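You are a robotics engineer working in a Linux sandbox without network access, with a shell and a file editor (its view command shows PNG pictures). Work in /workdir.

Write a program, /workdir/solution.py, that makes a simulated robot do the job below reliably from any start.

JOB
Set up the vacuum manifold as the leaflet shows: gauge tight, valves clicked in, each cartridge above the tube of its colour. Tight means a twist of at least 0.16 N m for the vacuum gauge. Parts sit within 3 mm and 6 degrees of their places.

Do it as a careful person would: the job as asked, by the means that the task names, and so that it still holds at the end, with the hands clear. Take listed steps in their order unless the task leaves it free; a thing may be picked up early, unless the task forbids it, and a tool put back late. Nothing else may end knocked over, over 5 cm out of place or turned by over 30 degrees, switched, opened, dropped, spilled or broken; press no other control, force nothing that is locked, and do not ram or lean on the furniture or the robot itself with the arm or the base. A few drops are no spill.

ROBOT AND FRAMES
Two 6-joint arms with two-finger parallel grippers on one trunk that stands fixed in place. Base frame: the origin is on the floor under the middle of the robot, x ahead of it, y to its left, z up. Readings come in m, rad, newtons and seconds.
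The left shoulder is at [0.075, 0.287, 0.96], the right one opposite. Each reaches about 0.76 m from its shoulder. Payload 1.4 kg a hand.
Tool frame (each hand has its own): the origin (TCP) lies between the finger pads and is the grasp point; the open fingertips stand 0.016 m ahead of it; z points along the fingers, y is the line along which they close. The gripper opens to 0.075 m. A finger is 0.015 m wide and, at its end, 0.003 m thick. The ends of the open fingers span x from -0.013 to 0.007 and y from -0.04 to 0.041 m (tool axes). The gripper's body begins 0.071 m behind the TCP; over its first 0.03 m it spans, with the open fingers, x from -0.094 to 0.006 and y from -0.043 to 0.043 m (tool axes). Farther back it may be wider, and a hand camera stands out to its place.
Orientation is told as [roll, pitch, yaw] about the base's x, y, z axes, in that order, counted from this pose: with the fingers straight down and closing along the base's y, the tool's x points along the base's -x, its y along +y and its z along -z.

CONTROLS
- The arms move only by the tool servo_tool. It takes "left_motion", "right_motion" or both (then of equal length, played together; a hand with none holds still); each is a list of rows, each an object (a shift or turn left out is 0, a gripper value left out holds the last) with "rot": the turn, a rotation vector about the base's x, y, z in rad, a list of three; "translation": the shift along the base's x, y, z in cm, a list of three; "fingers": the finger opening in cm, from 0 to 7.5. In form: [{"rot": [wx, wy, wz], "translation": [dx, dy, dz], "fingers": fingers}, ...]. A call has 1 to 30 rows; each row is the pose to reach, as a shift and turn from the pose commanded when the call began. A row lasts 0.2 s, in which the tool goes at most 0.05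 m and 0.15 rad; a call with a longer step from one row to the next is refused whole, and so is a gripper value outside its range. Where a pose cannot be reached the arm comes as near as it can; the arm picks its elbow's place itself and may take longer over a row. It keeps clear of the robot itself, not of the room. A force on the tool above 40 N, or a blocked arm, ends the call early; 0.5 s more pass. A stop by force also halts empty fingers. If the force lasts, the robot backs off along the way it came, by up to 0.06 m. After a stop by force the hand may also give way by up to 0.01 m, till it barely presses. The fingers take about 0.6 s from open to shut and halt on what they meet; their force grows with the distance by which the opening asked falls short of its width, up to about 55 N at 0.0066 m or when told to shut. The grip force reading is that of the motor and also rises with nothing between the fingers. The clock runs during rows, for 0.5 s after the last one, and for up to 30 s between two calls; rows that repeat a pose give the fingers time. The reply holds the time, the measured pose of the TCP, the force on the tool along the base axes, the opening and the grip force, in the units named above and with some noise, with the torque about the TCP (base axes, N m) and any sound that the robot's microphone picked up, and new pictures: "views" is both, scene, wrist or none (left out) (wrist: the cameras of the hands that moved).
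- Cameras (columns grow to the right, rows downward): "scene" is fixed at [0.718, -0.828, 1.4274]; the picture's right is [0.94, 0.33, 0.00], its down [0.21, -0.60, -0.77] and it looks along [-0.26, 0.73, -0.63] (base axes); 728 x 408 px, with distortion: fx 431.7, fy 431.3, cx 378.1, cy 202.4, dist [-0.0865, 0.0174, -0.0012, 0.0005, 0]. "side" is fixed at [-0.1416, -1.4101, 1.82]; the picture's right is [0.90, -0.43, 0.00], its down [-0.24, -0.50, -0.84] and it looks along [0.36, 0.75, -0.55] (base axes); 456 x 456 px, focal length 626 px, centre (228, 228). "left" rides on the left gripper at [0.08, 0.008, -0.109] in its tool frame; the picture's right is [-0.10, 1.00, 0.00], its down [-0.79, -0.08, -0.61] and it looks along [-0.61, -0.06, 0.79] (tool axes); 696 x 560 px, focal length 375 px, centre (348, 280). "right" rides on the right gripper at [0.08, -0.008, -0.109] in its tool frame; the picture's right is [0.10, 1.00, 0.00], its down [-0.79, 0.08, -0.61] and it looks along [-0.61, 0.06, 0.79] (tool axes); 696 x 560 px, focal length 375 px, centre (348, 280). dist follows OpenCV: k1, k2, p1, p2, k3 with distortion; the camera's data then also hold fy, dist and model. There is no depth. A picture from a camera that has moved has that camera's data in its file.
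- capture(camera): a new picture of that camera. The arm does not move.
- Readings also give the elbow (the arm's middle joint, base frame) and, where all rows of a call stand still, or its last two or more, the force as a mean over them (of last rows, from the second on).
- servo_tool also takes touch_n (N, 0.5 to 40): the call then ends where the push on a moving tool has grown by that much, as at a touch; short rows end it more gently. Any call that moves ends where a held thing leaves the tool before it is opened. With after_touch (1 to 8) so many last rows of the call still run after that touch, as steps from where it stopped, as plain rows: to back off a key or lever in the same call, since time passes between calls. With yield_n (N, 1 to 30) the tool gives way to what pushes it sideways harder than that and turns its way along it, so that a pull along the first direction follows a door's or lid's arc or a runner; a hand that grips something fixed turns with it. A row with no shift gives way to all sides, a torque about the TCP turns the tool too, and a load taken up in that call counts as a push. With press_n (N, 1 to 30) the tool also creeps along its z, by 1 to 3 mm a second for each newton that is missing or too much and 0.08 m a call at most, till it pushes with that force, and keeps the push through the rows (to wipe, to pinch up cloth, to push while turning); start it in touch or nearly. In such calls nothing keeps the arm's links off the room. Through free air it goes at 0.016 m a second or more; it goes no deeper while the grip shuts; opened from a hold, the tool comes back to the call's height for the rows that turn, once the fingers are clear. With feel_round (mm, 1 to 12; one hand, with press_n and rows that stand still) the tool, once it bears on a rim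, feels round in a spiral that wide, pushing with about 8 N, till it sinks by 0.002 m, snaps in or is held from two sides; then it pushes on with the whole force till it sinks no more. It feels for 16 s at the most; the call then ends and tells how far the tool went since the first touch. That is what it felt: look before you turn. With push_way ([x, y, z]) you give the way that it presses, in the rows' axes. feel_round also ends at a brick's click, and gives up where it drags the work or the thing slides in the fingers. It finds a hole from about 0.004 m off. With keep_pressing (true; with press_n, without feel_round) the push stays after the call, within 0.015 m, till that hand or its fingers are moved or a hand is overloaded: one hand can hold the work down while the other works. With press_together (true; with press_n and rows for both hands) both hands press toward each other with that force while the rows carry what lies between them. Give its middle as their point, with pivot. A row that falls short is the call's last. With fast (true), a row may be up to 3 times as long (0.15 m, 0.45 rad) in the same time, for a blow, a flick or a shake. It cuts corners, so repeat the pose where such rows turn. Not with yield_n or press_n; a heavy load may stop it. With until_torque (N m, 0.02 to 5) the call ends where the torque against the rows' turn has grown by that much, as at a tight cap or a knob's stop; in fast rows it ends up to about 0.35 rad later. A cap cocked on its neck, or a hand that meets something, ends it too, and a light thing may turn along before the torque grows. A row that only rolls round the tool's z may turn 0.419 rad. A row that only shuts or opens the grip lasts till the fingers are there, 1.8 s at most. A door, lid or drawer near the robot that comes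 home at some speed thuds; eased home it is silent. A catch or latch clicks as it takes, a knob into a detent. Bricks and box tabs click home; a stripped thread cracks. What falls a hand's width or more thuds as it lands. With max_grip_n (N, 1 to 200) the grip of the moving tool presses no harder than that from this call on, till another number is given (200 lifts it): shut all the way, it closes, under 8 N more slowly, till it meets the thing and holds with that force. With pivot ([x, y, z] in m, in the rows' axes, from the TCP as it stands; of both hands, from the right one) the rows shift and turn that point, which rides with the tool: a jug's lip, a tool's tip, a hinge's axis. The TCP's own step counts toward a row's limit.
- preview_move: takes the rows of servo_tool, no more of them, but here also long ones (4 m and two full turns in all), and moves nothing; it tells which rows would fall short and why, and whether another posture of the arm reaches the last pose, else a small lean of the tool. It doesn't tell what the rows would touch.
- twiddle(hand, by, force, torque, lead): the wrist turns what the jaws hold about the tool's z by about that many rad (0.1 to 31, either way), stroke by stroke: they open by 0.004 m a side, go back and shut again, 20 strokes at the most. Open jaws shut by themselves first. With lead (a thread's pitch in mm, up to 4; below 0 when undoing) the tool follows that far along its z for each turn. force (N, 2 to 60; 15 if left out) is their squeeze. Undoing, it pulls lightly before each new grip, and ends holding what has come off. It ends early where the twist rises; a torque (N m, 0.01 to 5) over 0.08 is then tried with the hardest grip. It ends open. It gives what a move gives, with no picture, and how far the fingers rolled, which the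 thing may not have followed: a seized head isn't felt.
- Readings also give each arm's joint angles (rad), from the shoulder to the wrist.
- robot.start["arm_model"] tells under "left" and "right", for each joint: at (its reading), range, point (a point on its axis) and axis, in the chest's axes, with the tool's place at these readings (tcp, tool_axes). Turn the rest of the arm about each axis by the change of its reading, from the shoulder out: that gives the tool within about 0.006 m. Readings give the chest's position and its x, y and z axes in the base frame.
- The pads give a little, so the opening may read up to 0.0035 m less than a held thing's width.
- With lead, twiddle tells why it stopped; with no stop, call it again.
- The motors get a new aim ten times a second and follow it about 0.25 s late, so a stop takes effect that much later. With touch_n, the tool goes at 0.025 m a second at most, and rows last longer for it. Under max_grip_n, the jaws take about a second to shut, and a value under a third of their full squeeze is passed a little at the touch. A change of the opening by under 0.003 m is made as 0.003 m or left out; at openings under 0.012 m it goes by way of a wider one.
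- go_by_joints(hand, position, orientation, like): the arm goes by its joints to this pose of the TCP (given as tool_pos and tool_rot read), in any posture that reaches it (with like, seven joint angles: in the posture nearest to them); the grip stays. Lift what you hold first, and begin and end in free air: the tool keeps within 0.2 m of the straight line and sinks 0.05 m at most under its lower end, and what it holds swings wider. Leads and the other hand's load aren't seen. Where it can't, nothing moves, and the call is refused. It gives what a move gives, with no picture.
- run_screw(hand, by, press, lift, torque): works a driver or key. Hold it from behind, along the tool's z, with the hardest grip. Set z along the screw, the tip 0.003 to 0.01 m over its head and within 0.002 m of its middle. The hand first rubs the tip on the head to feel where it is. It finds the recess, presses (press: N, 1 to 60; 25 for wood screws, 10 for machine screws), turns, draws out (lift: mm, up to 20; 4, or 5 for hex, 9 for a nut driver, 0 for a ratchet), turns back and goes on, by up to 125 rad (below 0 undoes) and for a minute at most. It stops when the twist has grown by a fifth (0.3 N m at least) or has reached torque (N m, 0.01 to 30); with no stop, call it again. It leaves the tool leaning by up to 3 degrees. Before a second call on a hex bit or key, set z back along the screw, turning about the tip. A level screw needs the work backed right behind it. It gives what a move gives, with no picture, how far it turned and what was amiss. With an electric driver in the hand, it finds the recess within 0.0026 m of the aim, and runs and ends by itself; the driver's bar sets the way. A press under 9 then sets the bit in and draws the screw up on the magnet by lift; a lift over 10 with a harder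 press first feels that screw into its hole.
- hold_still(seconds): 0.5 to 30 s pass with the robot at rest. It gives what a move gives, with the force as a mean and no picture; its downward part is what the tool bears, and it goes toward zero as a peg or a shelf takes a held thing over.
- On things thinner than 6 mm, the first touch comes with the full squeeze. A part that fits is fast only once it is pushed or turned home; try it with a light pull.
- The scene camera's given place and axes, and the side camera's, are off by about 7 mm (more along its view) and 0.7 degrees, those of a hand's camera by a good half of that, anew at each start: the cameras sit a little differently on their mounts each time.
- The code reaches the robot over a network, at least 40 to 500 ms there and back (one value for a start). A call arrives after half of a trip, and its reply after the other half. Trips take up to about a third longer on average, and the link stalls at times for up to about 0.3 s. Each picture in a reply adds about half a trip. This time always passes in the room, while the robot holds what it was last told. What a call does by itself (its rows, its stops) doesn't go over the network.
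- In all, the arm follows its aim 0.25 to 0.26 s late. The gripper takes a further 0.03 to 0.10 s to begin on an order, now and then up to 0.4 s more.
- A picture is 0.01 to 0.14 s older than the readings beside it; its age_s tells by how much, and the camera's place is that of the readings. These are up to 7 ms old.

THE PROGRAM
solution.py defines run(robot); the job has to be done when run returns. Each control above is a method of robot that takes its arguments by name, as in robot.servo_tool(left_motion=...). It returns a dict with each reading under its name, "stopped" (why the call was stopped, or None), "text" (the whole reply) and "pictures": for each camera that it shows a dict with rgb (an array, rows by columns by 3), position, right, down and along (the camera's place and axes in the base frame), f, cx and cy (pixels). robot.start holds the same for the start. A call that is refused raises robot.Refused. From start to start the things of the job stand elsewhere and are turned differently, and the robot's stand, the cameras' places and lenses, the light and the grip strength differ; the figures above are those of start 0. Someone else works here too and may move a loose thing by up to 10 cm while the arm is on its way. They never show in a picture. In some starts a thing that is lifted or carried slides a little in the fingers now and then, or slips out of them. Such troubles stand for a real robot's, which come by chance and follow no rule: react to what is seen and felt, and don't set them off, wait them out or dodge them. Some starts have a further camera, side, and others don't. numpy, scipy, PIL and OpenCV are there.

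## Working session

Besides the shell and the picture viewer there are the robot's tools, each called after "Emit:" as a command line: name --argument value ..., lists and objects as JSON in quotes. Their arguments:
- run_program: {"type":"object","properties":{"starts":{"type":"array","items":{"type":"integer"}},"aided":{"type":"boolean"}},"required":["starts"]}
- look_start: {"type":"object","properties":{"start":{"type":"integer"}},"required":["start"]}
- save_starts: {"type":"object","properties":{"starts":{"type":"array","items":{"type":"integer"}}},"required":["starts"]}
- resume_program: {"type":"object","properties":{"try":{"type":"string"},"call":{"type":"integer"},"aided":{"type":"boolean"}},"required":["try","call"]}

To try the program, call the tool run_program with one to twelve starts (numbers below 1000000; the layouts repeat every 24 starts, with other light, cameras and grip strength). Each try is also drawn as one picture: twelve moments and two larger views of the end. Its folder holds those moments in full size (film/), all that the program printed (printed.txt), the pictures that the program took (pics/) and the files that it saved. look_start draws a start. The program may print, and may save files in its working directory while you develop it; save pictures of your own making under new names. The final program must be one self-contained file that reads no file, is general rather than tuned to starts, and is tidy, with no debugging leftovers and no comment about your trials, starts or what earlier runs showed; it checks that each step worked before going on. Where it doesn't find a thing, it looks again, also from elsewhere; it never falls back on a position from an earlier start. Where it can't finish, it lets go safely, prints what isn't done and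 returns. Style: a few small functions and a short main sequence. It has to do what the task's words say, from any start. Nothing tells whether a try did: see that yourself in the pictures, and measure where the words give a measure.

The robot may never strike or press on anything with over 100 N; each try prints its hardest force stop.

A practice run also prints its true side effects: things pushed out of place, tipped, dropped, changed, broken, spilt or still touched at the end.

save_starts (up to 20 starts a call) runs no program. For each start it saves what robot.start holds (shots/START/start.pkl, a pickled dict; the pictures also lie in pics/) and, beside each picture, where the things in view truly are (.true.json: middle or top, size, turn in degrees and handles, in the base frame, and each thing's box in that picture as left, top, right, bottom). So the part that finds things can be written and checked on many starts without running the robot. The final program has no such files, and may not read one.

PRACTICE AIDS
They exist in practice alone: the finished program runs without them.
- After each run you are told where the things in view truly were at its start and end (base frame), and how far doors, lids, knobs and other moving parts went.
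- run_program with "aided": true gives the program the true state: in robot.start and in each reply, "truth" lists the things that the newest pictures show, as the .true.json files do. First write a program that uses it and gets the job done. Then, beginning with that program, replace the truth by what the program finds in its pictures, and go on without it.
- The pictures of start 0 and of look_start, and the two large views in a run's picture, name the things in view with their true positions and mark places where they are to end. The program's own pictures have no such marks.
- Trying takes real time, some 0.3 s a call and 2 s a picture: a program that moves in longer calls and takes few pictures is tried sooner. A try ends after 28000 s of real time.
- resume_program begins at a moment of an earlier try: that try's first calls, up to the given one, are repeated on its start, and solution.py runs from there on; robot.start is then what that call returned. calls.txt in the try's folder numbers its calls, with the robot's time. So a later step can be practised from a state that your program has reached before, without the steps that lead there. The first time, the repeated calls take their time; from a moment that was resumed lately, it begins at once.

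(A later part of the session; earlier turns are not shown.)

Emit:
run_program --starts '[1,2,8,9,10,13,15,16,17,20,21,22]' --aided true

```text
start 1: the program ran to its end; ended at 2375 s after 940 calls; force stops 0; side effects: none; picture: runs/040_start1/film.png
truly, at the start (base frame, m): collection rack middle [0.326, 0.049, 0.786], turned -83.0 degrees; manifold cover middle [0.531, 0.324, 0.765], turned -78.0 degrees; collection tube middle [0.445, -0.34, 0.783], turned -90.0 degrees; sorbent cartridge middle [0.333, -0.296, 0.748], turned 92.0 degrees; collection tube middle [0.445, -0.22, 0.783], turned -90.0 degrees; sorbent cartridge middle [0.341, -0.399, 0.748], turned -180.0 degrees; collection tube middle [0.445, -0.38, 0.783], turned -90.0 degrees; sorbent cartridge middle [0.385, -0.432, 0.748], turned -74.0 degrees; collection tube middle [0.445, -0.26, 0.783], turned -90.0 degrees; sorbent cartridge middle [0.337, -0.193, 0.748], turned 149.0 degrees; collection tube middle [0.445, -0.3, 0.783], turned -90.0 degrees; sorbent cartridge middle [0.539, -0.252, 0.748], turned 155.0 degrees; vacuum gauge middle [0.309, 0.282, 0.755], turned 52.0 degrees; flow valve middle [0.324, -0.257, 0.747], turned 0.0 degrees; flow valve middle [0.47, -0.436, 0.747], turned -118.0 degrees; flow valve middle [0.34, -0.459, 0.747], turned -138.0 degrees
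truly, at the end (base frame, m): collection rack middle [0.445, 0.002, 0.797], turned -92.0 degrees; manifold cover middle [0.446, 0.004, 0.848], turned -92.0 degrees; collection tube middle [0.448, 0.062, 0.794], turned -59.0 degrees; sorbent cartridge middle [0.448, 0.063, 0.922], turned 67.0 degrees; collection tube middle [0.447, 0.032, 0.794], turned -46.0 degrees; sorbent cartridge middle [0.447, 0.033, 0.922], turned 110.0 degrees; collection tube middle [0.445, 0.002, 0.794], turned -34.0 degrees; sorbent cartridge middle [0.446, 0.004, 0.922], turned 74.0 degrees; collection tube middle [0.444, -0.028, 0.794], turned -77.0 degrees; sorbent cartridge middle [0.444, -0.026, 0.922], turned 137.0 degrees; collection tube middle [0.442, -0.058, 0.794], turned -47.0 degrees; sorbent cartridge middle [0.443, -0.056, 0.922], turned 138.0 degrees; vacuum gauge middle [0.441, -0.106, 0.879], turned -9.0 degrees; flow valve middle [0.446, 0.004, 0.881], turned -103.0 degrees; flow valve middle [0.449, 0.063, 0.881], turned -169.0 degrees; flow valve middle [0.447, 0.033, 0.881], turned 109.0 degrees
assemble: the cover has slipped out of the hand
assemble: the valve has slipped out of the hand

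start 2: the program ran to its end; ended at 2409 s after 878 calls; force stops 0; side effects: none; picture: runs/040_start2/film.png
truly, at the start (base frame, m): collection rack middle [0.343, 0.085, 0.786], turned -86.0 degrees; manifold cover middle [0.495, 0.45, 0.765], turned -152.0 degrees; collection tube middle [0.448, -0.292, 0.783], turned -73.0 degrees; sorbent cartridge middle [0.585, 0.049, 0.748], turned 58.0 degrees; collection tube middle [0.414, -0.177, 0.783], turned -73.0 degrees; sorbent cartridge middle [0.576, -0.104, 0.748], turned -170.0 degrees; collection tube middle [0.459, -0.331, 0.783], turned -73.0 degrees; sorbent cartridge middle [0.266, -0.027, 0.748], turned 2.0 degrees; collection tube middle [0.425, -0.216, 0.783], turned -73.0 degrees; sorbent cartridge middle [0.527, -0.372, 0.748], turned 151.0 degrees; collection tube middle [0.437, -0.254, 0.783], turned -73.0 degrees; sorbent cartridge middle [0.565, -0.336, 0.748], turned -150.0 degrees; vacuum gauge middle [0.365, 0.283, 0.755], turned 142.0 degrees; flow valve middle [0.272, 0.069, 0.747], turned -76.0 degrees; flow valve middle [0.583, -0.184, 0.747], turned -127.0 degrees; flow valve middle [0.336, -0.093, 0.747], turned -133.0 degrees
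truly, at the end (base frame, m): collection rack middle [0.454, 0.095, 0.797], turned -91.0 degrees; manifold cover middle [0.455, 0.096, 0.848], turned -91.0 degrees; collection tube middle [0.455, 0.155, 0.794], turned -84.0 degrees; sorbent cartridge middle [0.455, 0.156, 0.922], turned 1.0 degrees; collection tube middle [0.455, 0.125, 0.794], turned -32.0 degrees; sorbent cartridge middle [0.455, 0.126, 0.922], turned 132.0 degrees; collection tube middle [0.454, 0.095, 0.794], turned -26.0 degrees; sorbent cartridge middle [0.454, 0.096, 0.922], turned 96.0 degrees; collection tube middle [0.454, 0.065, 0.794], turned -19.0 degrees; sorbent cartridge middle [0.454, 0.067, 0.922], turned 164.0 degrees; collection tube middle [0.453, 0.035, 0.794], turned -103.0 degrees; sorbent cartridge middle [0.454, 0.037, 0.922], turned 79.0 degrees; vacuum gauge middle [0.453, -0.014, 0.879], turned 123.0 degrees; flow valve middle [0.456, 0.156, 0.881], turned 77.0 degrees; flow valve middle [0.455, 0.096, 0.881], turned 155.0 degrees; flow valve middle [0.454, 0.066, 0.881], turned -170.0 degrees
assemble: the rack has slipped out of the hand
assemble: the purple tube lies otherwise than it seemed

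start 8: the program ran to its end; ended at 1981 s after 804 calls; force stops 0; side effects: none; picture: runs/040_start8/film.png
truly, at the start (base frame, m): collection rack middle [0.361, 0.065, 0.786], turned -89.0 degrees; manifold cover middle [0.422, 0.364, 0.765], turned -62.0 degrees; collection tube middle [0.495, -0.29, 0.783], turned -90.0 degrees; sorbent cartridge middle [0.594, 0.084, 0.748], turned 127.0 degrees; collection tube middle [0.495, -0.17, 0.783], turned -90.0 degrees; sorbent cartridge middle [0.423, -0.12, 0.748], turned 108.0 degrees; collection tube middle [0.495, -0.33, 0.783], turned -90.0 degrees; sorbent cartridge middle [0.598, -0.181, 0.748], turned 37.0 degrees; collection tube middle [0.495, -0.21, 0.783], turned -90.0 degrees; sorbent cartridge middle [0.369, -0.328, 0.748], turned -135.0 degrees; collection tube middle [0.495, -0.25, 0.783], turned -90.0 degrees; sorbent cartridge middle [0.584, -0.05, 0.748], turned -175.0 degrees; vacuum gauge middle [0.623, 0.152, 0.755], turned 38.0 degrees; flow valve middle [0.523, -0.411, 0.747], turned 172.0 degrees; flow valve middle [0.346, -0.281, 0.747], turned 7.0 degrees; flow valve middle [0.619, -0.121, 0.747], turned 59.0 degrees
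truly, at the end (base frame, m): collection rack middle [0.495, 0.053, 0.797], turned -90.0 degrees; manifold cover middle [0.495, 0.052, 0.848], turned -90.0 degrees; collection tube middle [0.495, 0.113, 0.794], turned -13.0 degrees; sorbent cartridge middle [0.496, 0.112, 0.922], turned -5.0 degrees; collection tube middle [0.495, 0.083, 0.794], turned -46.0 degrees; sorbent cartridge middle [0.495, 0.082, 0.922], turned 163.0 degrees; collection tube middle [0.495, 0.053, 0.794], turned 20.0 degrees; sorbent cartridge middle [0.495, 0.052, 0.922], turned 159.0 degrees; collection tube middle [0.494, 0.023, 0.794], turned -61.0 degrees; sorbent cartridge middle [0.495, 0.022, 0.922], turned -173.0 degrees; collection tube middle [0.494, -0.007, 0.794], turned -77.0 degrees; sorbent cartridge middle [0.495, -0.008, 0.922], turned 74.0 degrees; vacuum gauge middle [0.495, -0.058, 0.879], turned -20.0 degrees; flow valve middle [0.495, 0.022, 0.881], turned 174.0 degrees; flow valve middle [0.495, -0.008, 0.881], turned 137.0 degrees; flow valve middle [0.495, 0.052, 0.881], turned -180.0 degrees

start 9: the program ran to its end; ended at 2030 s after 829 calls; force stops 1, the hardest at 40 N; side effects: none; picture: runs/040_start9/film.png
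truly, at the start (base frame, m): collection rack middle [0.341, 0.036, 0.786], turned -89.0 degrees; manifold cover middle [0.476, 0.345, 0.765], turned -173.0 degrees; collection tube middle [0.445, -0.34, 0.783], turned -90.0 degrees; sorbent cartridge middle [0.297, -0.189, 0.748], turned -42.0 degrees; collection tube middle [0.445, -0.22, 0.783], turned -90.0 degrees; sorbent cartridge middle [0.303, -0.273, 0.748], turned -26.0 degrees; collection tube middle [0.445, -0.38, 0.783], turned -90.0 degrees; sorbent cartridge middle [0.362, -0.174, 0.748], turned 126.0 degrees; collection tube middle [0.445, -0.26, 0.783], turned -90.0 degrees; sorbent cartridge middle [0.431, -0.458, 0.748], turned 124.0 degrees; collection tube middle [0.445, -0.3, 0.783], turned -90.0 degrees; sorbent cartridge middle [0.571, -0.218, 0.748], turned -29.0 degrees; vacuum gauge middle [0.549, 0.22, 0.755], turned 179.0 degrees; flow valve middle [0.554, -0.177, 0.747], turned 95.0 degrees; flow valve middle [0.388, -0.443, 0.747], turned 26.0 degrees; flow valve middle [0.358, -0.353, 0.747], turned 74.0 degrees
truly, at the end (base frame, m): collection rack middle [0.441, 0.003, 0.797], turned -92.0 degrees; manifold cover middle [0.441, 0.003, 0.848], turned -92.0 degrees; sorbent cartridge middle [0.443, 0.062, 0.922], turned 28.0 degrees; collection tube middle [0.442, 0.033, 0.794], turned -61.0 degrees; sorbent cartridge middle [0.442, 0.032, 0.922], turned 119.0 degrees; sorbent cartridge middle [0.441, 0.002, 0.922], turned 74.0 degrees; collection tube middle [0.44, -0.027, 0.794], turned -45.0 degrees; sorbent cartridge middle [0.44, -0.027, 0.922], turned 164.0 degrees; collection tube middle [0.439, -0.057, 0.794], turned -62.0 degrees; sorbent cartridge middle [0.439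, -0.057, 0.922], turned 57.0 degrees; vacuum gauge middle [0.438, -0.107, 0.879], turned 88.0 degrees; flow valve middle [0.441, 0.003, 0.881], turned 147.0 degrees; flow valve middle [0.442, 0.033, 0.881], turned 156.0 degrees; flow valve middle [0.439, -0.057, 0.881], turned 161.0 degrees; flow valve middle [0.44, -0.027, 0.881], turned 160.0 degrees; flow valve middle [0.443, 0.063, 0.881], turned 155.0 degrees
assemble: the valve lies otherwise than it seemed
assemble: the right arm was stopped: stopped in row 5 (right hand): the force on the tool passed its limit at 40 N (the readings are from after the stop); the commanded pose is now the measured one

start 10: the program ran to its end; ended at 2425 s after 902 calls; force stops 0; side effects: none; picture: runs/040_start10/film.png
truly, at the start (base frame, m): collection rack middle [0.381, 0.114, 0.786], turned -96.0 degrees; manifold cover middle [0.537, 0.405, 0.765], turned -93.0 degrees; collection tube middle [0.495, -0.24, 0.783], turned -90.0 degrees; sorbent cartridge middle [0.61, -0.104, 0.748], turned -25.0 degrees; collection tube middle [0.495, -0.12, 0.783], turned -90.0 degrees; sorbent cartridge middle [0.366, -0.142, 0.748], turned -41.0 degrees; collection tube middle [0.495, -0.28, 0.783], turned -90.0 degrees; sorbent cartridge middle [0.632, -0.178, 0.748], turned 13.0 degrees; collection tube middle [0.495, -0.16, 0.783], turned -90.0 degrees; sorbent cartridge middle [0.404, -0.049, 0.748], turned -45.0 degrees; collection tube middle [0.495, -0.2, 0.783], turned -90.0 degrees; sorbent cartridge middle [0.404, -0.356, 0.748], turned 0.0 degrees; vacuum gauge middle [0.397, 0.381, 0.755], turned -71.0 degrees; flow valve middle [0.496, -0.331, 0.747], turned 158.0 degrees; flow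 valve middle [0.637, 0.086, 0.747], turned -24.0 degrees; flow valve middle [0.593, -0.364, 0.747], turned 9.0 degrees
truly, at the end (base frame, m): collection rack middle [0.492, 0.1, 0.797], turned -93.0 degrees; manifold cover middle [0.492, 0.098, 0.848], turned -93.0 degrees; collection tube middle [0.494, 0.16, 0.794], turned -64.0 degrees; sorbent cartridge middle [0.495, 0.158, 0.922], turned 23.0 degrees; collection tube middle [0.493, 0.13, 0.794], turned -47.0 degrees; sorbent cartridge middle [0.494, 0.128, 0.922], turned -119.0 degrees; collection tube middle [0.492, 0.1, 0.794], turned -16.0 degrees; sorbent cartridge middle [0.492, 0.098, 0.922], turned 57.0 degrees; collection tube middle [0.49, 0.071, 0.794], turned -35.0 degrees; sorbent cartridge middle [0.49, 0.068, 0.922], turned 91.0 degrees; collection tube middle [0.488, 0.04, 0.794], turned -21.0 degrees; sorbent cartridge middle [0.489, 0.039, 0.922], turned 100.0 degrees; vacuum gauge middle [0.487, -0.011, 0.879], turned -106.0 degrees; flow valve middle [0.491, 0.069, 0.881], turned 127.0 degrees; flow valve middle [0.492, 0.098, 0.881], turned -161.0 degrees; flow valve middle [0.494, 0.128, 0.881], turned 162.0 degrees
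assemble: the rack isn't where it was
assemble: something holds the right arm back
assemble: something holds the right arm back
assemble: something holds the right arm back
assemble: something holds the right arm back
assemble: the tank lies otherwise than it seemed

start 13: the program ran to its end; ended at 2117 s after 823 calls; force stops 0; side effects: none; picture: runs/040_start13/film.png
truly, at the start (base frame, m): collection rack middle [0.327, 0.188, 0.786], turned -80.0 degrees; manifold cover middle [0.506, 0.41, 0.765], turned -110.0 degrees; collection tube middle [0.479, -0.229, 0.783], turned -82.0 degrees; sorbent cartridge middle [0.637, 0.077, 0.748], turned 166.0 degrees; collection tube middle [0.463, -0.111, 0.783], turned -82.0 degrees; sorbent cartridge middle [0.276, -0.163, 0.748], turned 54.0 degrees; collection tube middle [0.485, -0.269, 0.783], turned -82.0 degrees; sorbent cartridge middle [0.616, -0.012, 0.748], turned -142.0 degrees; collection tube middle [0.468, -0.15, 0.783], turned -82.0 degrees; sorbent cartridge middle [0.459, -0.354, 0.748], turned -18.0 degrees; collection tube middle [0.474, -0.19, 0.783], turned -82.0 degrees; sorbent cartridge middle [0.586, -0.17, 0.748], turned -46.0 degrees; vacuum gauge middle [0.355, 0.365, 0.755], turned 32.0 degrees; flow valve middle [0.378, -0.116, 0.747], turned 101.0 degrees; flow valve middle [0.312, -0.326, 0.747], turned -127.0 degrees; flow valve middle [0.59, -0.314, 0.747], turned 68.0 degrees
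truly, at the end (base frame, m): collection rack middle [0.449, 0.101, 0.797], turned -91.0 degrees; manifold cover middle [0.449, 0.101, 0.848], turned -91.0 degrees; collection tube middle [0.45, 0.161, 0.794], turned -31.0 degrees; sorbent cartridge middle [0.45, 0.161, 0.922], turned 53.0 degrees; collection tube middle [0.45, 0.13, 0.794], turned -102.0 degrees; sorbent cartridge middle [0.45, 0.131, 0.922], turned 131.0 degrees; collection tube middle [0.449, 0.101, 0.794], turned -47.0 degrees; sorbent cartridge middle [0.449, 0.101, 0.922], turned -163.0 degrees; collection tube middle [0.448, 0.071, 0.794], turned -47.0 degrees; sorbent cartridge middle [0.449, 0.071, 0.922], turned 133.0 degrees; collection tube middle [0.449, 0.04, 0.794], turned -76.0 degrees; sorbent cartridge middle [0.448, 0.041, 0.922], turned -166.0 degrees; vacuum gauge middle [0.448, -0.009, 0.879], turned 32.0 degrees; flow valve middle [0.449, 0.041, 0.881], turned -164.0 degrees; flow valve middle [0.45, 0.161, 0.881], turned -136.0 degrees; flow valve middle [0.45, 0.131, 0.881], turned -168.0 degrees
assemble: the left arm was stopped: stopped in row 1 (left hand): the held thing left the tool; the commanded pose is now the measured one

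start 15: the program ran to its end; ended at 1846 s after 744 calls; force stops 0; side effects: none; picture: runs/040_start15/film.png
truly, at the start (base frame, m): collection rack middle [0.343, 0.138, 0.786], turned -86.0 degrees; manifold cover middle [0.522, 0.43, 0.765], turned 23.0 degrees; collection tube middle [0.445, -0.24, 0.783], turned -90.0 degrees; sorbent cartridge middle [0.531, 0.066, 0.748], turned -162.0 degrees; collection tube middle [0.445, -0.12, 0.783], turned -90.0 degrees; sorbent cartridge middle [0.507, -0.312, 0.748], turned 89.0 degrees; collection tube middle [0.445, -0.28, 0.783], turned -90.0 degrees; sorbent cartridge middle [0.605, 0.009, 0.748], turned -56.0 degrees; collection tube middle [0.445, -0.16, 0.783], turned -90.0 degrees; sorbent cartridge middle [0.343, -0.247, 0.748], turned 9.0 degrees; collection tube middle [0.445, -0.2, 0.783], turned -90.0 degrees; sorbent cartridge middle [0.537, -0.095, 0.748], turned 177.0 degrees; vacuum gauge middle [0.337, 0.451, 0.755], turned 118.0 degrees; flow valve middle [0.583, -0.223, 0.747], turned 138.0 degrees; flow valve middle [0.3, -0.058, 0.747], turned 3.0 degrees; flow valve middle [0.418, -0.37, 0.747], turned 45.0 degrees
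truly, at the end (base frame, m): collection rack middle [0.443, 0.1, 0.797], turned -91.0 degrees; manifold cover middle [0.443, 0.102, 0.848], turned -91.0 degrees; collection tube middle [0.444, 0.16, 0.794], turned -33.0 degrees; sorbent cartridge middle [0.444, 0.162, 0.922], turned -48.0 degrees; collection tube middle [0.444, 0.13, 0.794], turned -79.0 degrees; sorbent cartridge middle [0.444, 0.132, 0.922], turned 116.0 degrees; collection tube middle [0.442, 0.1, 0.794], turned -30.0 degrees; sorbent cartridge middle [0.443, 0.102, 0.922], turned 96.0 degrees; collection tube middle [0.442, 0.07, 0.794], turned -86.0 degrees; sorbent cartridge middle [0.442, 0.072, 0.922], turned 91.0 degrees; collection tube middle [0.441, 0.04, 0.794], turned -75.0 degrees; sorbent cartridge middle [0.442, 0.042, 0.922], turned 168.0 degrees; vacuum gauge middle [0.441, -0.008, 0.879], turned 85.0 degrees; flow valve middle [0.443, 0.072, 0.881], turned 135.0 degrees; flow valve middle [0.442, 0.042, 0.881], turned -118.0 degrees; flow valve middle [0.444, 0.132, 0.881], turned -131.0 degrees

start 16: the program ran to its end; ended at 1776 s after 703 calls; force stops 0; side effects: none; picture: runs/040_start16/film.png
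truly, at the start (base frame, m): collection rack middle [0.312, 0.008, 0.786], turned 88.0 degrees; manifold cover middle [0.525, 0.255, 0.765], turned 83.0 degrees; collection tube middle [0.445, -0.39, 0.783], turned -90.0 degrees; sorbent cartridge middle [0.318, -0.384, 0.748], turned 4.0 degrees; collection tube middle [0.445, -0.27, 0.783], turned -90.0 degrees; sorbent cartridge middle [0.537, -0.313, 0.748], turned 10.0 degrees; collection tube middle [0.445, -0.43, 0.783], turned -90.0 degrees; sorbent cartridge middle [0.413, -0.493, 0.748], turned -160.0 degrees; collection tube middle [0.445, -0.31, 0.783], turned -90.0 degrees; sorbent cartridge middle [0.319, -0.452, 0.748], turned 82.0 degrees; collection tube middle [0.445, -0.35, 0.783], turned -90.0 degrees; sorbent cartridge middle [0.341, -0.498, 0.748], turned 120.0 degrees; vacuum gauge middle [0.393, 0.169, 0.755], turned 6.0 degrees; flow valve middle [0.553, -0.47, 0.747], turned -78.0 degrees; flow valve middle [0.339, -0.344, 0.747], turned -54.0 degrees; flow valve middle [0.314, -0.279, 0.747], turned 79.0 degrees
truly, at the end (base frame, m): collection rack middle [0.445, -0.048, 0.797], turned 90.0 degrees; manifold cover middle [0.445, -0.047, 0.848], turned -90.0 degrees; collection tube middle [0.444, 0.012, 0.794], turned -14.0 degrees; sorbent cartridge middle [0.445, 0.013, 0.922], turned 102.0 degrees; collection tube middle [0.444, -0.018, 0.794], turned -90.0 degrees; sorbent cartridge middle [0.445, -0.017, 0.922], turned 115.0 degrees; collection tube middle [0.445, -0.048, 0.794], turned -30.0 degrees; sorbent cartridge middle [0.445, -0.046, 0.922], turned 48.0 degrees; collection tube middle [0.445, -0.079, 0.794], turned -59.0 degrees; sorbent cartridge middle [0.445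, -0.076, 0.922], turned 135.0 degrees; collection tube middle [0.445, -0.109, 0.794], turned -32.0 degrees; sorbent cartridge middle [0.446, -0.106, 0.922], turned 94.0 degrees; vacuum gauge middle [0.446, -0.157, 0.879], turned -36.0 degrees; flow valve middle [0.445, 0.013, 0.881], turned 153.0 degrees; flow valve middle [0.445, -0.047, 0.881], turned 149.0 degrees; flow valve middle [0.445, -0.017, 0.881], turned 165.0 degrees

start 17: the program ran to its end; ended at 4320 s after 1429 calls; force stops 0; side effects: none; picture: runs/040_start17/film.png
truly, at the start (base frame, m): collection rack middle [0.378, 0.009, 0.786], turned -78.0 degrees; manifold cover middle [0.429, 0.299, 0.765], turned -116.0 degrees; collection tube middle [0.495, -0.34, 0.783], turned -90.0 degrees; sorbent cartridge middle [0.452, -0.134, 0.748], turned -171.0 degrees; collection tube middle [0.495, -0.22, 0.783], turned -90.0 degrees; sorbent cartridge middle [0.47, -0.453, 0.748], turned 87.0 degrees; collection tube middle [0.495, -0.38, 0.783], turned -90.0 degrees; sorbent cartridge middle [0.383, -0.231, 0.748], turned 173.0 degrees; collection tube middle [0.495, -0.26, 0.783], turned -90.0 degrees; sorbent cartridge middle [0.424, -0.477, 0.748], turned 29.0 degrees; collection tube middle [0.495, -0.3, 0.783], turned -90.0 degrees; sorbent cartridge middle [0.362, -0.19, 0.748], turned -76.0 degrees; vacuum gauge middle [0.604, 0.07, 0.755], turned 39.0 degrees; flow valve middle [0.634, -0.173, 0.747], turned -150.0 degrees; flow valve middle [0.582, -0.3, 0.747], turned -107.0 degrees; flow valve middle [0.645, -0.363, 0.747], turned 27.0 degrees
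truly, at the end (base frame, m): collection rack middle [0.492, 0.059, 0.797], turned -74.0 degrees; manifold cover middle [0.36, 0.393, 0.76], turned -7.0 degrees; collection tube middle [0.475, 0.116, 0.794], turned -59.0 degrees; sorbent cartridge middle [0.334, -0.462, 0.748], turned -126.0 degrees; collection tube middle [0.484, 0.087, 0.794], turned -39.0 degrees; sorbent cartridge middle [0.47, -0.453, 0.748], turned 87.0 degrees; collection tube middle [0.492, 0.059, 0.794], turned -32.0 degrees; sorbent cartridge middle [0.383, -0.231, 0.748], turned 173.0 degrees; collection tube middle [0.5, 0.03, 0.794], turned -62.0 degrees; sorbent cartridge middle [0.424, -0.477, 0.748], turned 29.0 degrees; collection tube middle [0.509, 0.001, 0.794], turned -42.0 degrees; sorbent cartridge middle [0.362, -0.19, 0.748], turned -76.0 degrees; vacuum gauge middle [0.433, -0.083, 0.755], turned -21.0 degrees; flow valve middle [0.634, -0.173, 0.747], turned -150.0 degrees; flow valve middle [0.582, -0.3, 0.747], turned -107.0 degrees; flow valve middle [0.645, -0.363, 0.747], turned 27.0 degrees
assemble: the red cartridge lies otherwise than it seemed
assemble: the gauge doesn't sit at its place
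assemble: no gauge is to be seen
assemble: no gauge is to be seen
assemble: no gauge is to be seen
assemble: no gauge is to be seen
assemble: no gauge is to be seen
assemble: no gauge is to be seen
assemble: no gauge is to be seen
assemble: no gauge is to be seen
assemble: no gauge is to be seen
assemble: no gauge is to be seen
assemble: no gauge is to be seen
assemble: given up
push_back: the tank isn't where it was
push_back: the tank isn't where it was
push_back: the tank isn't where it was
push_back: the tank isn't where it was
push_back: the tank isn't where it was
push_back: the tank isn't where it was
push_back: the tank isn't where it was
push_back: the tank isn't where it was
push_back: the tank isn't where it was
push_back: the tank isn't where it was
push_back: the tank isn't where it was
push_back: the tank isn't where it was
push_back: given up

start 20: the program ran to its end; ended at 2688 s after 1060 calls; force stops 0; side effects: none; picture: runs/040_start20/film.png
truly, at the start (base frame, m): collection rack middle [0.377, 0.041, 0.786], turned 82.0 degrees; manifold cover middle [0.703, 0.329, 0.765], turned -156.0 degrees; collection tube middle [0.502, -0.357, 0.783], turned -91.0 degrees; sorbent cartridge middle [0.491, -0.477, 0.748], turned 103.0 degrees; collection tube middle [0.504, -0.237, 0.783], turned -91.0 degrees; sorbent cartridge middle [0.407, -0.458, 0.748], turned -42.0 degrees; collection tube middle [0.501, -0.397, 0.783], turned -91.0 degrees; sorbent cartridge middle [0.638, -0.034, 0.748], turned -176.0 degrees; collection tube middle [0.503, -0.277, 0.783], turned -91.0 degrees; sorbent cartridge middle [0.339, -0.354, 0.748], turned -69.0 degrees; collection tube middle [0.503, -0.317, 0.783], turned -91.0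 degrees; sorbent cartridge middle [0.599, -0.119, 0.748], turned -29.0 degrees; vacuum gauge middle [0.633, 0.153, 0.755], turned -110.0 degrees; flow valve middle [0.349, -0.254, 0.747], turned -29.0 degrees; flow valve middle [0.372, -0.204, 0.747], turned -76.0 degrees; flow valve middle [0.567, -0.182, 0.747], turned 177.0 degrees
truly, at the end (base frame, m): collection rack middle [0.492, 0.0, 0.797], turned 90.0 degrees; manifold cover middle [0.493, 0.0, 0.848], turned -90.0 degrees; collection tube middle [0.492, 0.06, 0.794], turned -56.0 degrees; sorbent cartridge middle [0.493, 0.06, 0.922], turned 177.0 degrees; collection tube middle [0.492, 0.03, 0.794], turned -74.0 degrees; sorbent cartridge middle [0.493, 0.03, 0.922], turned 84.0 degrees; collection tube middle [0.492, 0.0, 0.794], turned -31.0 degrees; sorbent cartridge middle [0.492, 0.0, 0.922], turned 108.0 degrees; collection tube middle [0.492, -0.03, 0.794], turned -44.0 degrees; sorbent cartridge middle [0.492, -0.03, 0.922], turned 75.0 degrees; collection tube middle [0.492, -0.06, 0.794], turned -60.0 degrees; sorbent cartridge middle [0.492, -0.06, 0.922], turned -167.0 degrees; vacuum gauge middle [0.492, -0.11, 0.879], turned -127.0 degrees; flow valve middle [0.493, 0.0, 0.881], turned 130.0 degrees; flow valve middle [0.493, 0.03, 0.881], turned -173.0 degrees; flow valve middle [0.492, -0.03, 0.881], turned 152.0 degrees
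assemble: the valve doesn't go in

start 21: the program ran to its end; ended at 3433 s after 1265 calls; force stops 0; side effects: none; picture: runs/040_start21/film.png
truly, at the start (base frame, m): collection rack middle [0.425, 0.019, 0.786], turned -84.0 degrees; manifold cover middle [0.631, 0.394, 0.765], turned -151.0 degrees; collection tube middle [0.545, -0.29, 0.783], turned -90.0 degrees; sorbent cartridge middle [0.441, -0.208, 0.748], turned -2.0 degrees; collection tube middle [0.545, -0.17, 0.783], turned -90.0 degrees; sorbent cartridge middle [0.654, -0.197, 0.748], turned 49.0 degrees; collection tube middle [0.545, -0.33, 0.783], turned -90.0 degrees; sorbent cartridge middle [0.649, -0.03, 0.748], turned 66.0 degrees; collection tube middle [0.545, -0.21, 0.783], turned -90.0 degrees; sorbent cartridge middle [0.46, -0.372, 0.748], turned -98.0 degrees; collection tube middle [0.545, -0.25, 0.783], turned -90.0 degrees; sorbent cartridge middle [0.426, -0.29, 0.748], turned 177.0 degrees; vacuum gauge middle [0.523, 0.225, 0.755], turned -70.0 degrees; flow valve middle [0.502, -0.399, 0.747], turned 5.0 degrees; flow valve middle [0.368, -0.165, 0.747], turned 149.0 degrees; flow valve middle [0.406, -0.248, 0.747], turned -123.0 degrees
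truly, at the end (base frame, m): collection rack middle [0.543, 0.049, 0.797], turned -91.0 degrees; manifold cover middle [0.543, 0.049, 0.848], turned -91.0 degrees; collection tube middle [0.544, 0.109, 0.794], turned -45.0 degrees; sorbent cartridge middle [0.441, -0.209, 0.748], turned -3.0 degrees; collection tube middle [0.543, 0.079, 0.794], turned -59.0 degrees; sorbent cartridge middle [0.654, -0.197, 0.748], turned 49.0 degrees; collection tube middle [0.542, 0.05, 0.794], turned -44.0 degrees; sorbent cartridge middle [0.649, -0.03, 0.748], turned 66.0 degrees; collection tube middle [0.541, 0.02, 0.794], turned -78.0 degrees; sorbent cartridge middle [0.46, -0.372, 0.748], turned -98.0 degrees; collection tube middle [0.541, -0.01, 0.794], turned -61.0 degrees; sorbent cartridge middle [0.425, -0.293, 0.748], turned 174.0 degrees; vacuum gauge middle [0.541, -0.061, 0.879], turned -117.0 degrees; flow valve middle [0.543, 0.049, 0.881], turned 148.0 degrees; flow valve middle [0.545, 0.109, 0.881], turned -138.0 degrees; flow valve middle [0.544, 0.079, 0.881], turned -134.0 degrees
assemble: the rack isn't where it was
assemble: the cover has slipped out of the hand
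assemble: the right arm was stopped: stopped in row 4 (right hand): the held thing left the tool; the commanded pose is now the measured one
assemble: no hand gets at the valve
assemble: no hand gets at the valve
assemble: no hand gets at the valve
assemble: no hand gets at the valve
assemble: no hand gets at the valve
assemble: no hand gets at the valve
assemble: no hand gets at the valve
assemble: no hand gets at the valve
assemble: no hand gets at the valve
assemble: no hand gets at the valve
assemble: no hand gets at the valve
assemble: given up

start 22: the program ran to its end; ended at 2723 s after 1049 calls; force stops 0; side effects: none; picture: runs/040_start22/film.png
truly, at the start (base frame, m): collection rack middle [0.435, 0.036, 0.786], turned -92.0 degrees; manifold cover middle [0.627, 0.315, 0.765], turned -79.0 degrees; collection tube middle [0.55, -0.342, 0.783], turned -90.0 degrees; sorbent cartridge middle [0.444, -0.307, 0.748], turned -141.0 degrees; collection tube middle [0.551, -0.222, 0.783], turned -90.0 degrees; sorbent cartridge middle [0.453, -0.264, 0.748], turned -169.0 degrees; collection tube middle [0.55, -0.382, 0.783], turned -90.0 degrees; sorbent cartridge middle [0.683, -0.294, 0.748], turned 60.0 degrees; collection tube middle [0.551, -0.262, 0.783], turned -90.0 degrees; sorbent cartridge middle [0.661, 0.071, 0.748], turned 166.0 degrees; collection tube middle [0.55, -0.302, 0.783], turned -90.0 degrees; sorbent cartridge middle [0.596, -0.44, 0.756], turned -11.0 degrees; vacuum gauge middle [0.467, 0.203, 0.755], turned 122.0 degrees; flow valve middle [0.366, 0.007, 0.747], turned -98.0 degrees; flow valve middle [0.377, -0.162, 0.747], turned -98.0 degrees; flow valve middle [0.66, 0.009, 0.747], turned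 138.0 degrees
truly, at the end (base frame, m): collection rack middle [0.542, 0.0, 0.797], turned -89.0 degrees; manifold cover middle [0.543, 0.001, 0.848], turned -89.0 degrees; collection tube middle [0.541, 0.06, 0.794], turned -12.0 degrees; sorbent cartridge middle [0.542, 0.061, 0.922], turned 173.0 degrees; collection tube middle [0.541, 0.03, 0.794], turned -42.0 degrees; sorbent cartridge middle [0.542, 0.031, 0.922], turned 57.0 degrees; collection tube middle [0.542, 0.0, 0.794], turned -45.0 degrees; sorbent cartridge middle [0.543, 0.001, 0.922], turned 117.0 degrees; collection tube middle [0.542, -0.03, 0.794], turned -57.0 degrees; sorbent cartridge middle [0.543, -0.029, 0.922], turned -132.0 degrees; collection tube middle [0.542, -0.06, 0.794], turned -75.0 degrees; sorbent cartridge middle [0.544, -0.059, 0.922], turned 141.0 degrees; vacuum gauge middle [0.544, -0.109, 0.879], turned 64.0 degrees; flow valve middle [0.542, 0.031, 0.881], turned 103.0 degrees; flow valve middle [0.543, 0.001, 0.881], turned -123.0 degrees; flow valve middle [0.544, -0.059, 0.881], turned 175.0 degrees
assemble: the grip on the valve failed
assemble: the valve isn't where it was
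assemble: no hand gets at the valve
assemble: no hand gets at the valve
assemble: no hand gets at the valve
```

```bash
cd /workdir; wc -l src/*.py; ls runs | tail -15; grep -E "TROUBLE|END" runs/040_start17/log.txt | head -40
```

```text
  145 src/a_geometry.py
  114 src/b_shapes.py
   88 src/c_parts.py
  346 src/d_vision.py
   58 src/d_vision2.py
   76 src/d_vision3.py
  191 src/e_arms.py
   77 src/f_room.py
  133 src/g_grasp.py
  165 src/h_bench.py
  401 src/i_handling.py
  192 src/j_job.py
 1986 total
037_start0
038_start6
039_start6
040_start1
040_start10
040_start13
040_start15
040_start16
040_start17
040_start2
040_start20
040_start21
040_start22
040_start8
040_start9
[79 234s 617s 77s] TROUBLE Trouble the red cartridge lies otherwise than it seemed @ approach<grasp<take<relocate<draw_near<assemble<persist
[306 866s 1490s 134s] TROUBLE Astray the gauge doesn't sit at its place @ check_seat<mount<assemble<persist
[351 989s 1642s 157s] TROUBLE Astray no gauge is to be seen @ loose<fetch<mount<assemble<persist
[399 1135s 1810s 181s] TROUBLE Astray no gauge is to be seen @ loose<fetch<mount<assemble<persist
[452 1289s 1994s 209s] TROUBLE Astray no gauge is to be seen @ loose<fetch<mount<assemble<persist
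[503 1444s 2164s 234s] TROUBLE Astray no gauge is to be seen @ loose<fetch<mount<assemble<persist
[554 1594s 2345s 258s] TROUBLE Astray no gauge is to be seen @ loose<fetch<mount<assemble<persist
[605 1746s 2513s 284s] TROUBLE Astray no gauge is to be seen @ loose<fetch<mount<assemble<persist
[656 1902s 2690s 310s] TROUBLE Astray no gauge is to be seen @ loose<fetch<mount<assemble<persist
[708 2058s 2902s 338s] TROUBLE Astray no gauge is to be seen @ loose<fetch<mount<assemble<persist
[758 2210s 3092s 371s] TROUBLE Astray no gauge is to be seen @ loose<fetch<mount<assemble<persist
[806 2362s 3255s 395s] TROUBLE Astray no gauge is to be seen @ loose<fetch<mount<assemble<persist
[858 2517s 3435s 418s] TROUBLE Astray no gauge is to be seen @ loose<fetch<mount<assemble<persist
[861 2551s 3466s 422s] TROUBLE Astray the tank isn't where it was @ spot<approach<push_end<push_back<persist
[913 2704s 3645s 446s] TROUBLE Astray the tank isn't where it was @ spot<approach<push_end<push_back<persist
[961 2860s 3833s 475s] TROUBLE Astray the tank isn't where it was @ spot<approach<push_end<push_back<persist
[1005 3001s 4037s 501s] TROUBLE Astray the tank isn't where it was @ spot<approach<push_end<push_back<persist
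[1054 3155s 4246s 525s] TROUBLE Astray the tank isn't where it was @ spot<approach<push_end<push_back<persist
[1102 3314s 4431s 560s] TROUBLE Astray the tank isn't where it was @ spot<approach<push_end<push_back<persist
[1151 3466s 4560s 584s] TROUBLE Astray the tank isn't where it was @ spot<approach<push_end<push_back<persist
[1206 3629s 4706s 608s] TROUBLE Astray the tank isn't where it was @ spot<approach<push_end<push_back<persist
[1266 3808s 4894s 643s] TROUBLE Astray the tank isn't where it was @ inspect<slide<push_end<push_back<persist
[1320 3970s 5059s 669s] TROUBLE Astray the tank isn't where it was @ spot<approach<push_end<push_back<persist
[1371 4139s 5224s 704s] TROUBLE Astray the tank isn't where it was @ spot<approach<push_end<push_back<persist
[1428 4313s 5381s 736s] TROUBLE Astray the tank isn't where it was @ spot<approach<push_end<push_back<persist
[1429 4319s 5385s 736s] END (gauge red cartridge yellow cartridge green cartridge blue cartridge purple cartridge valve valve valve valve valve)
```

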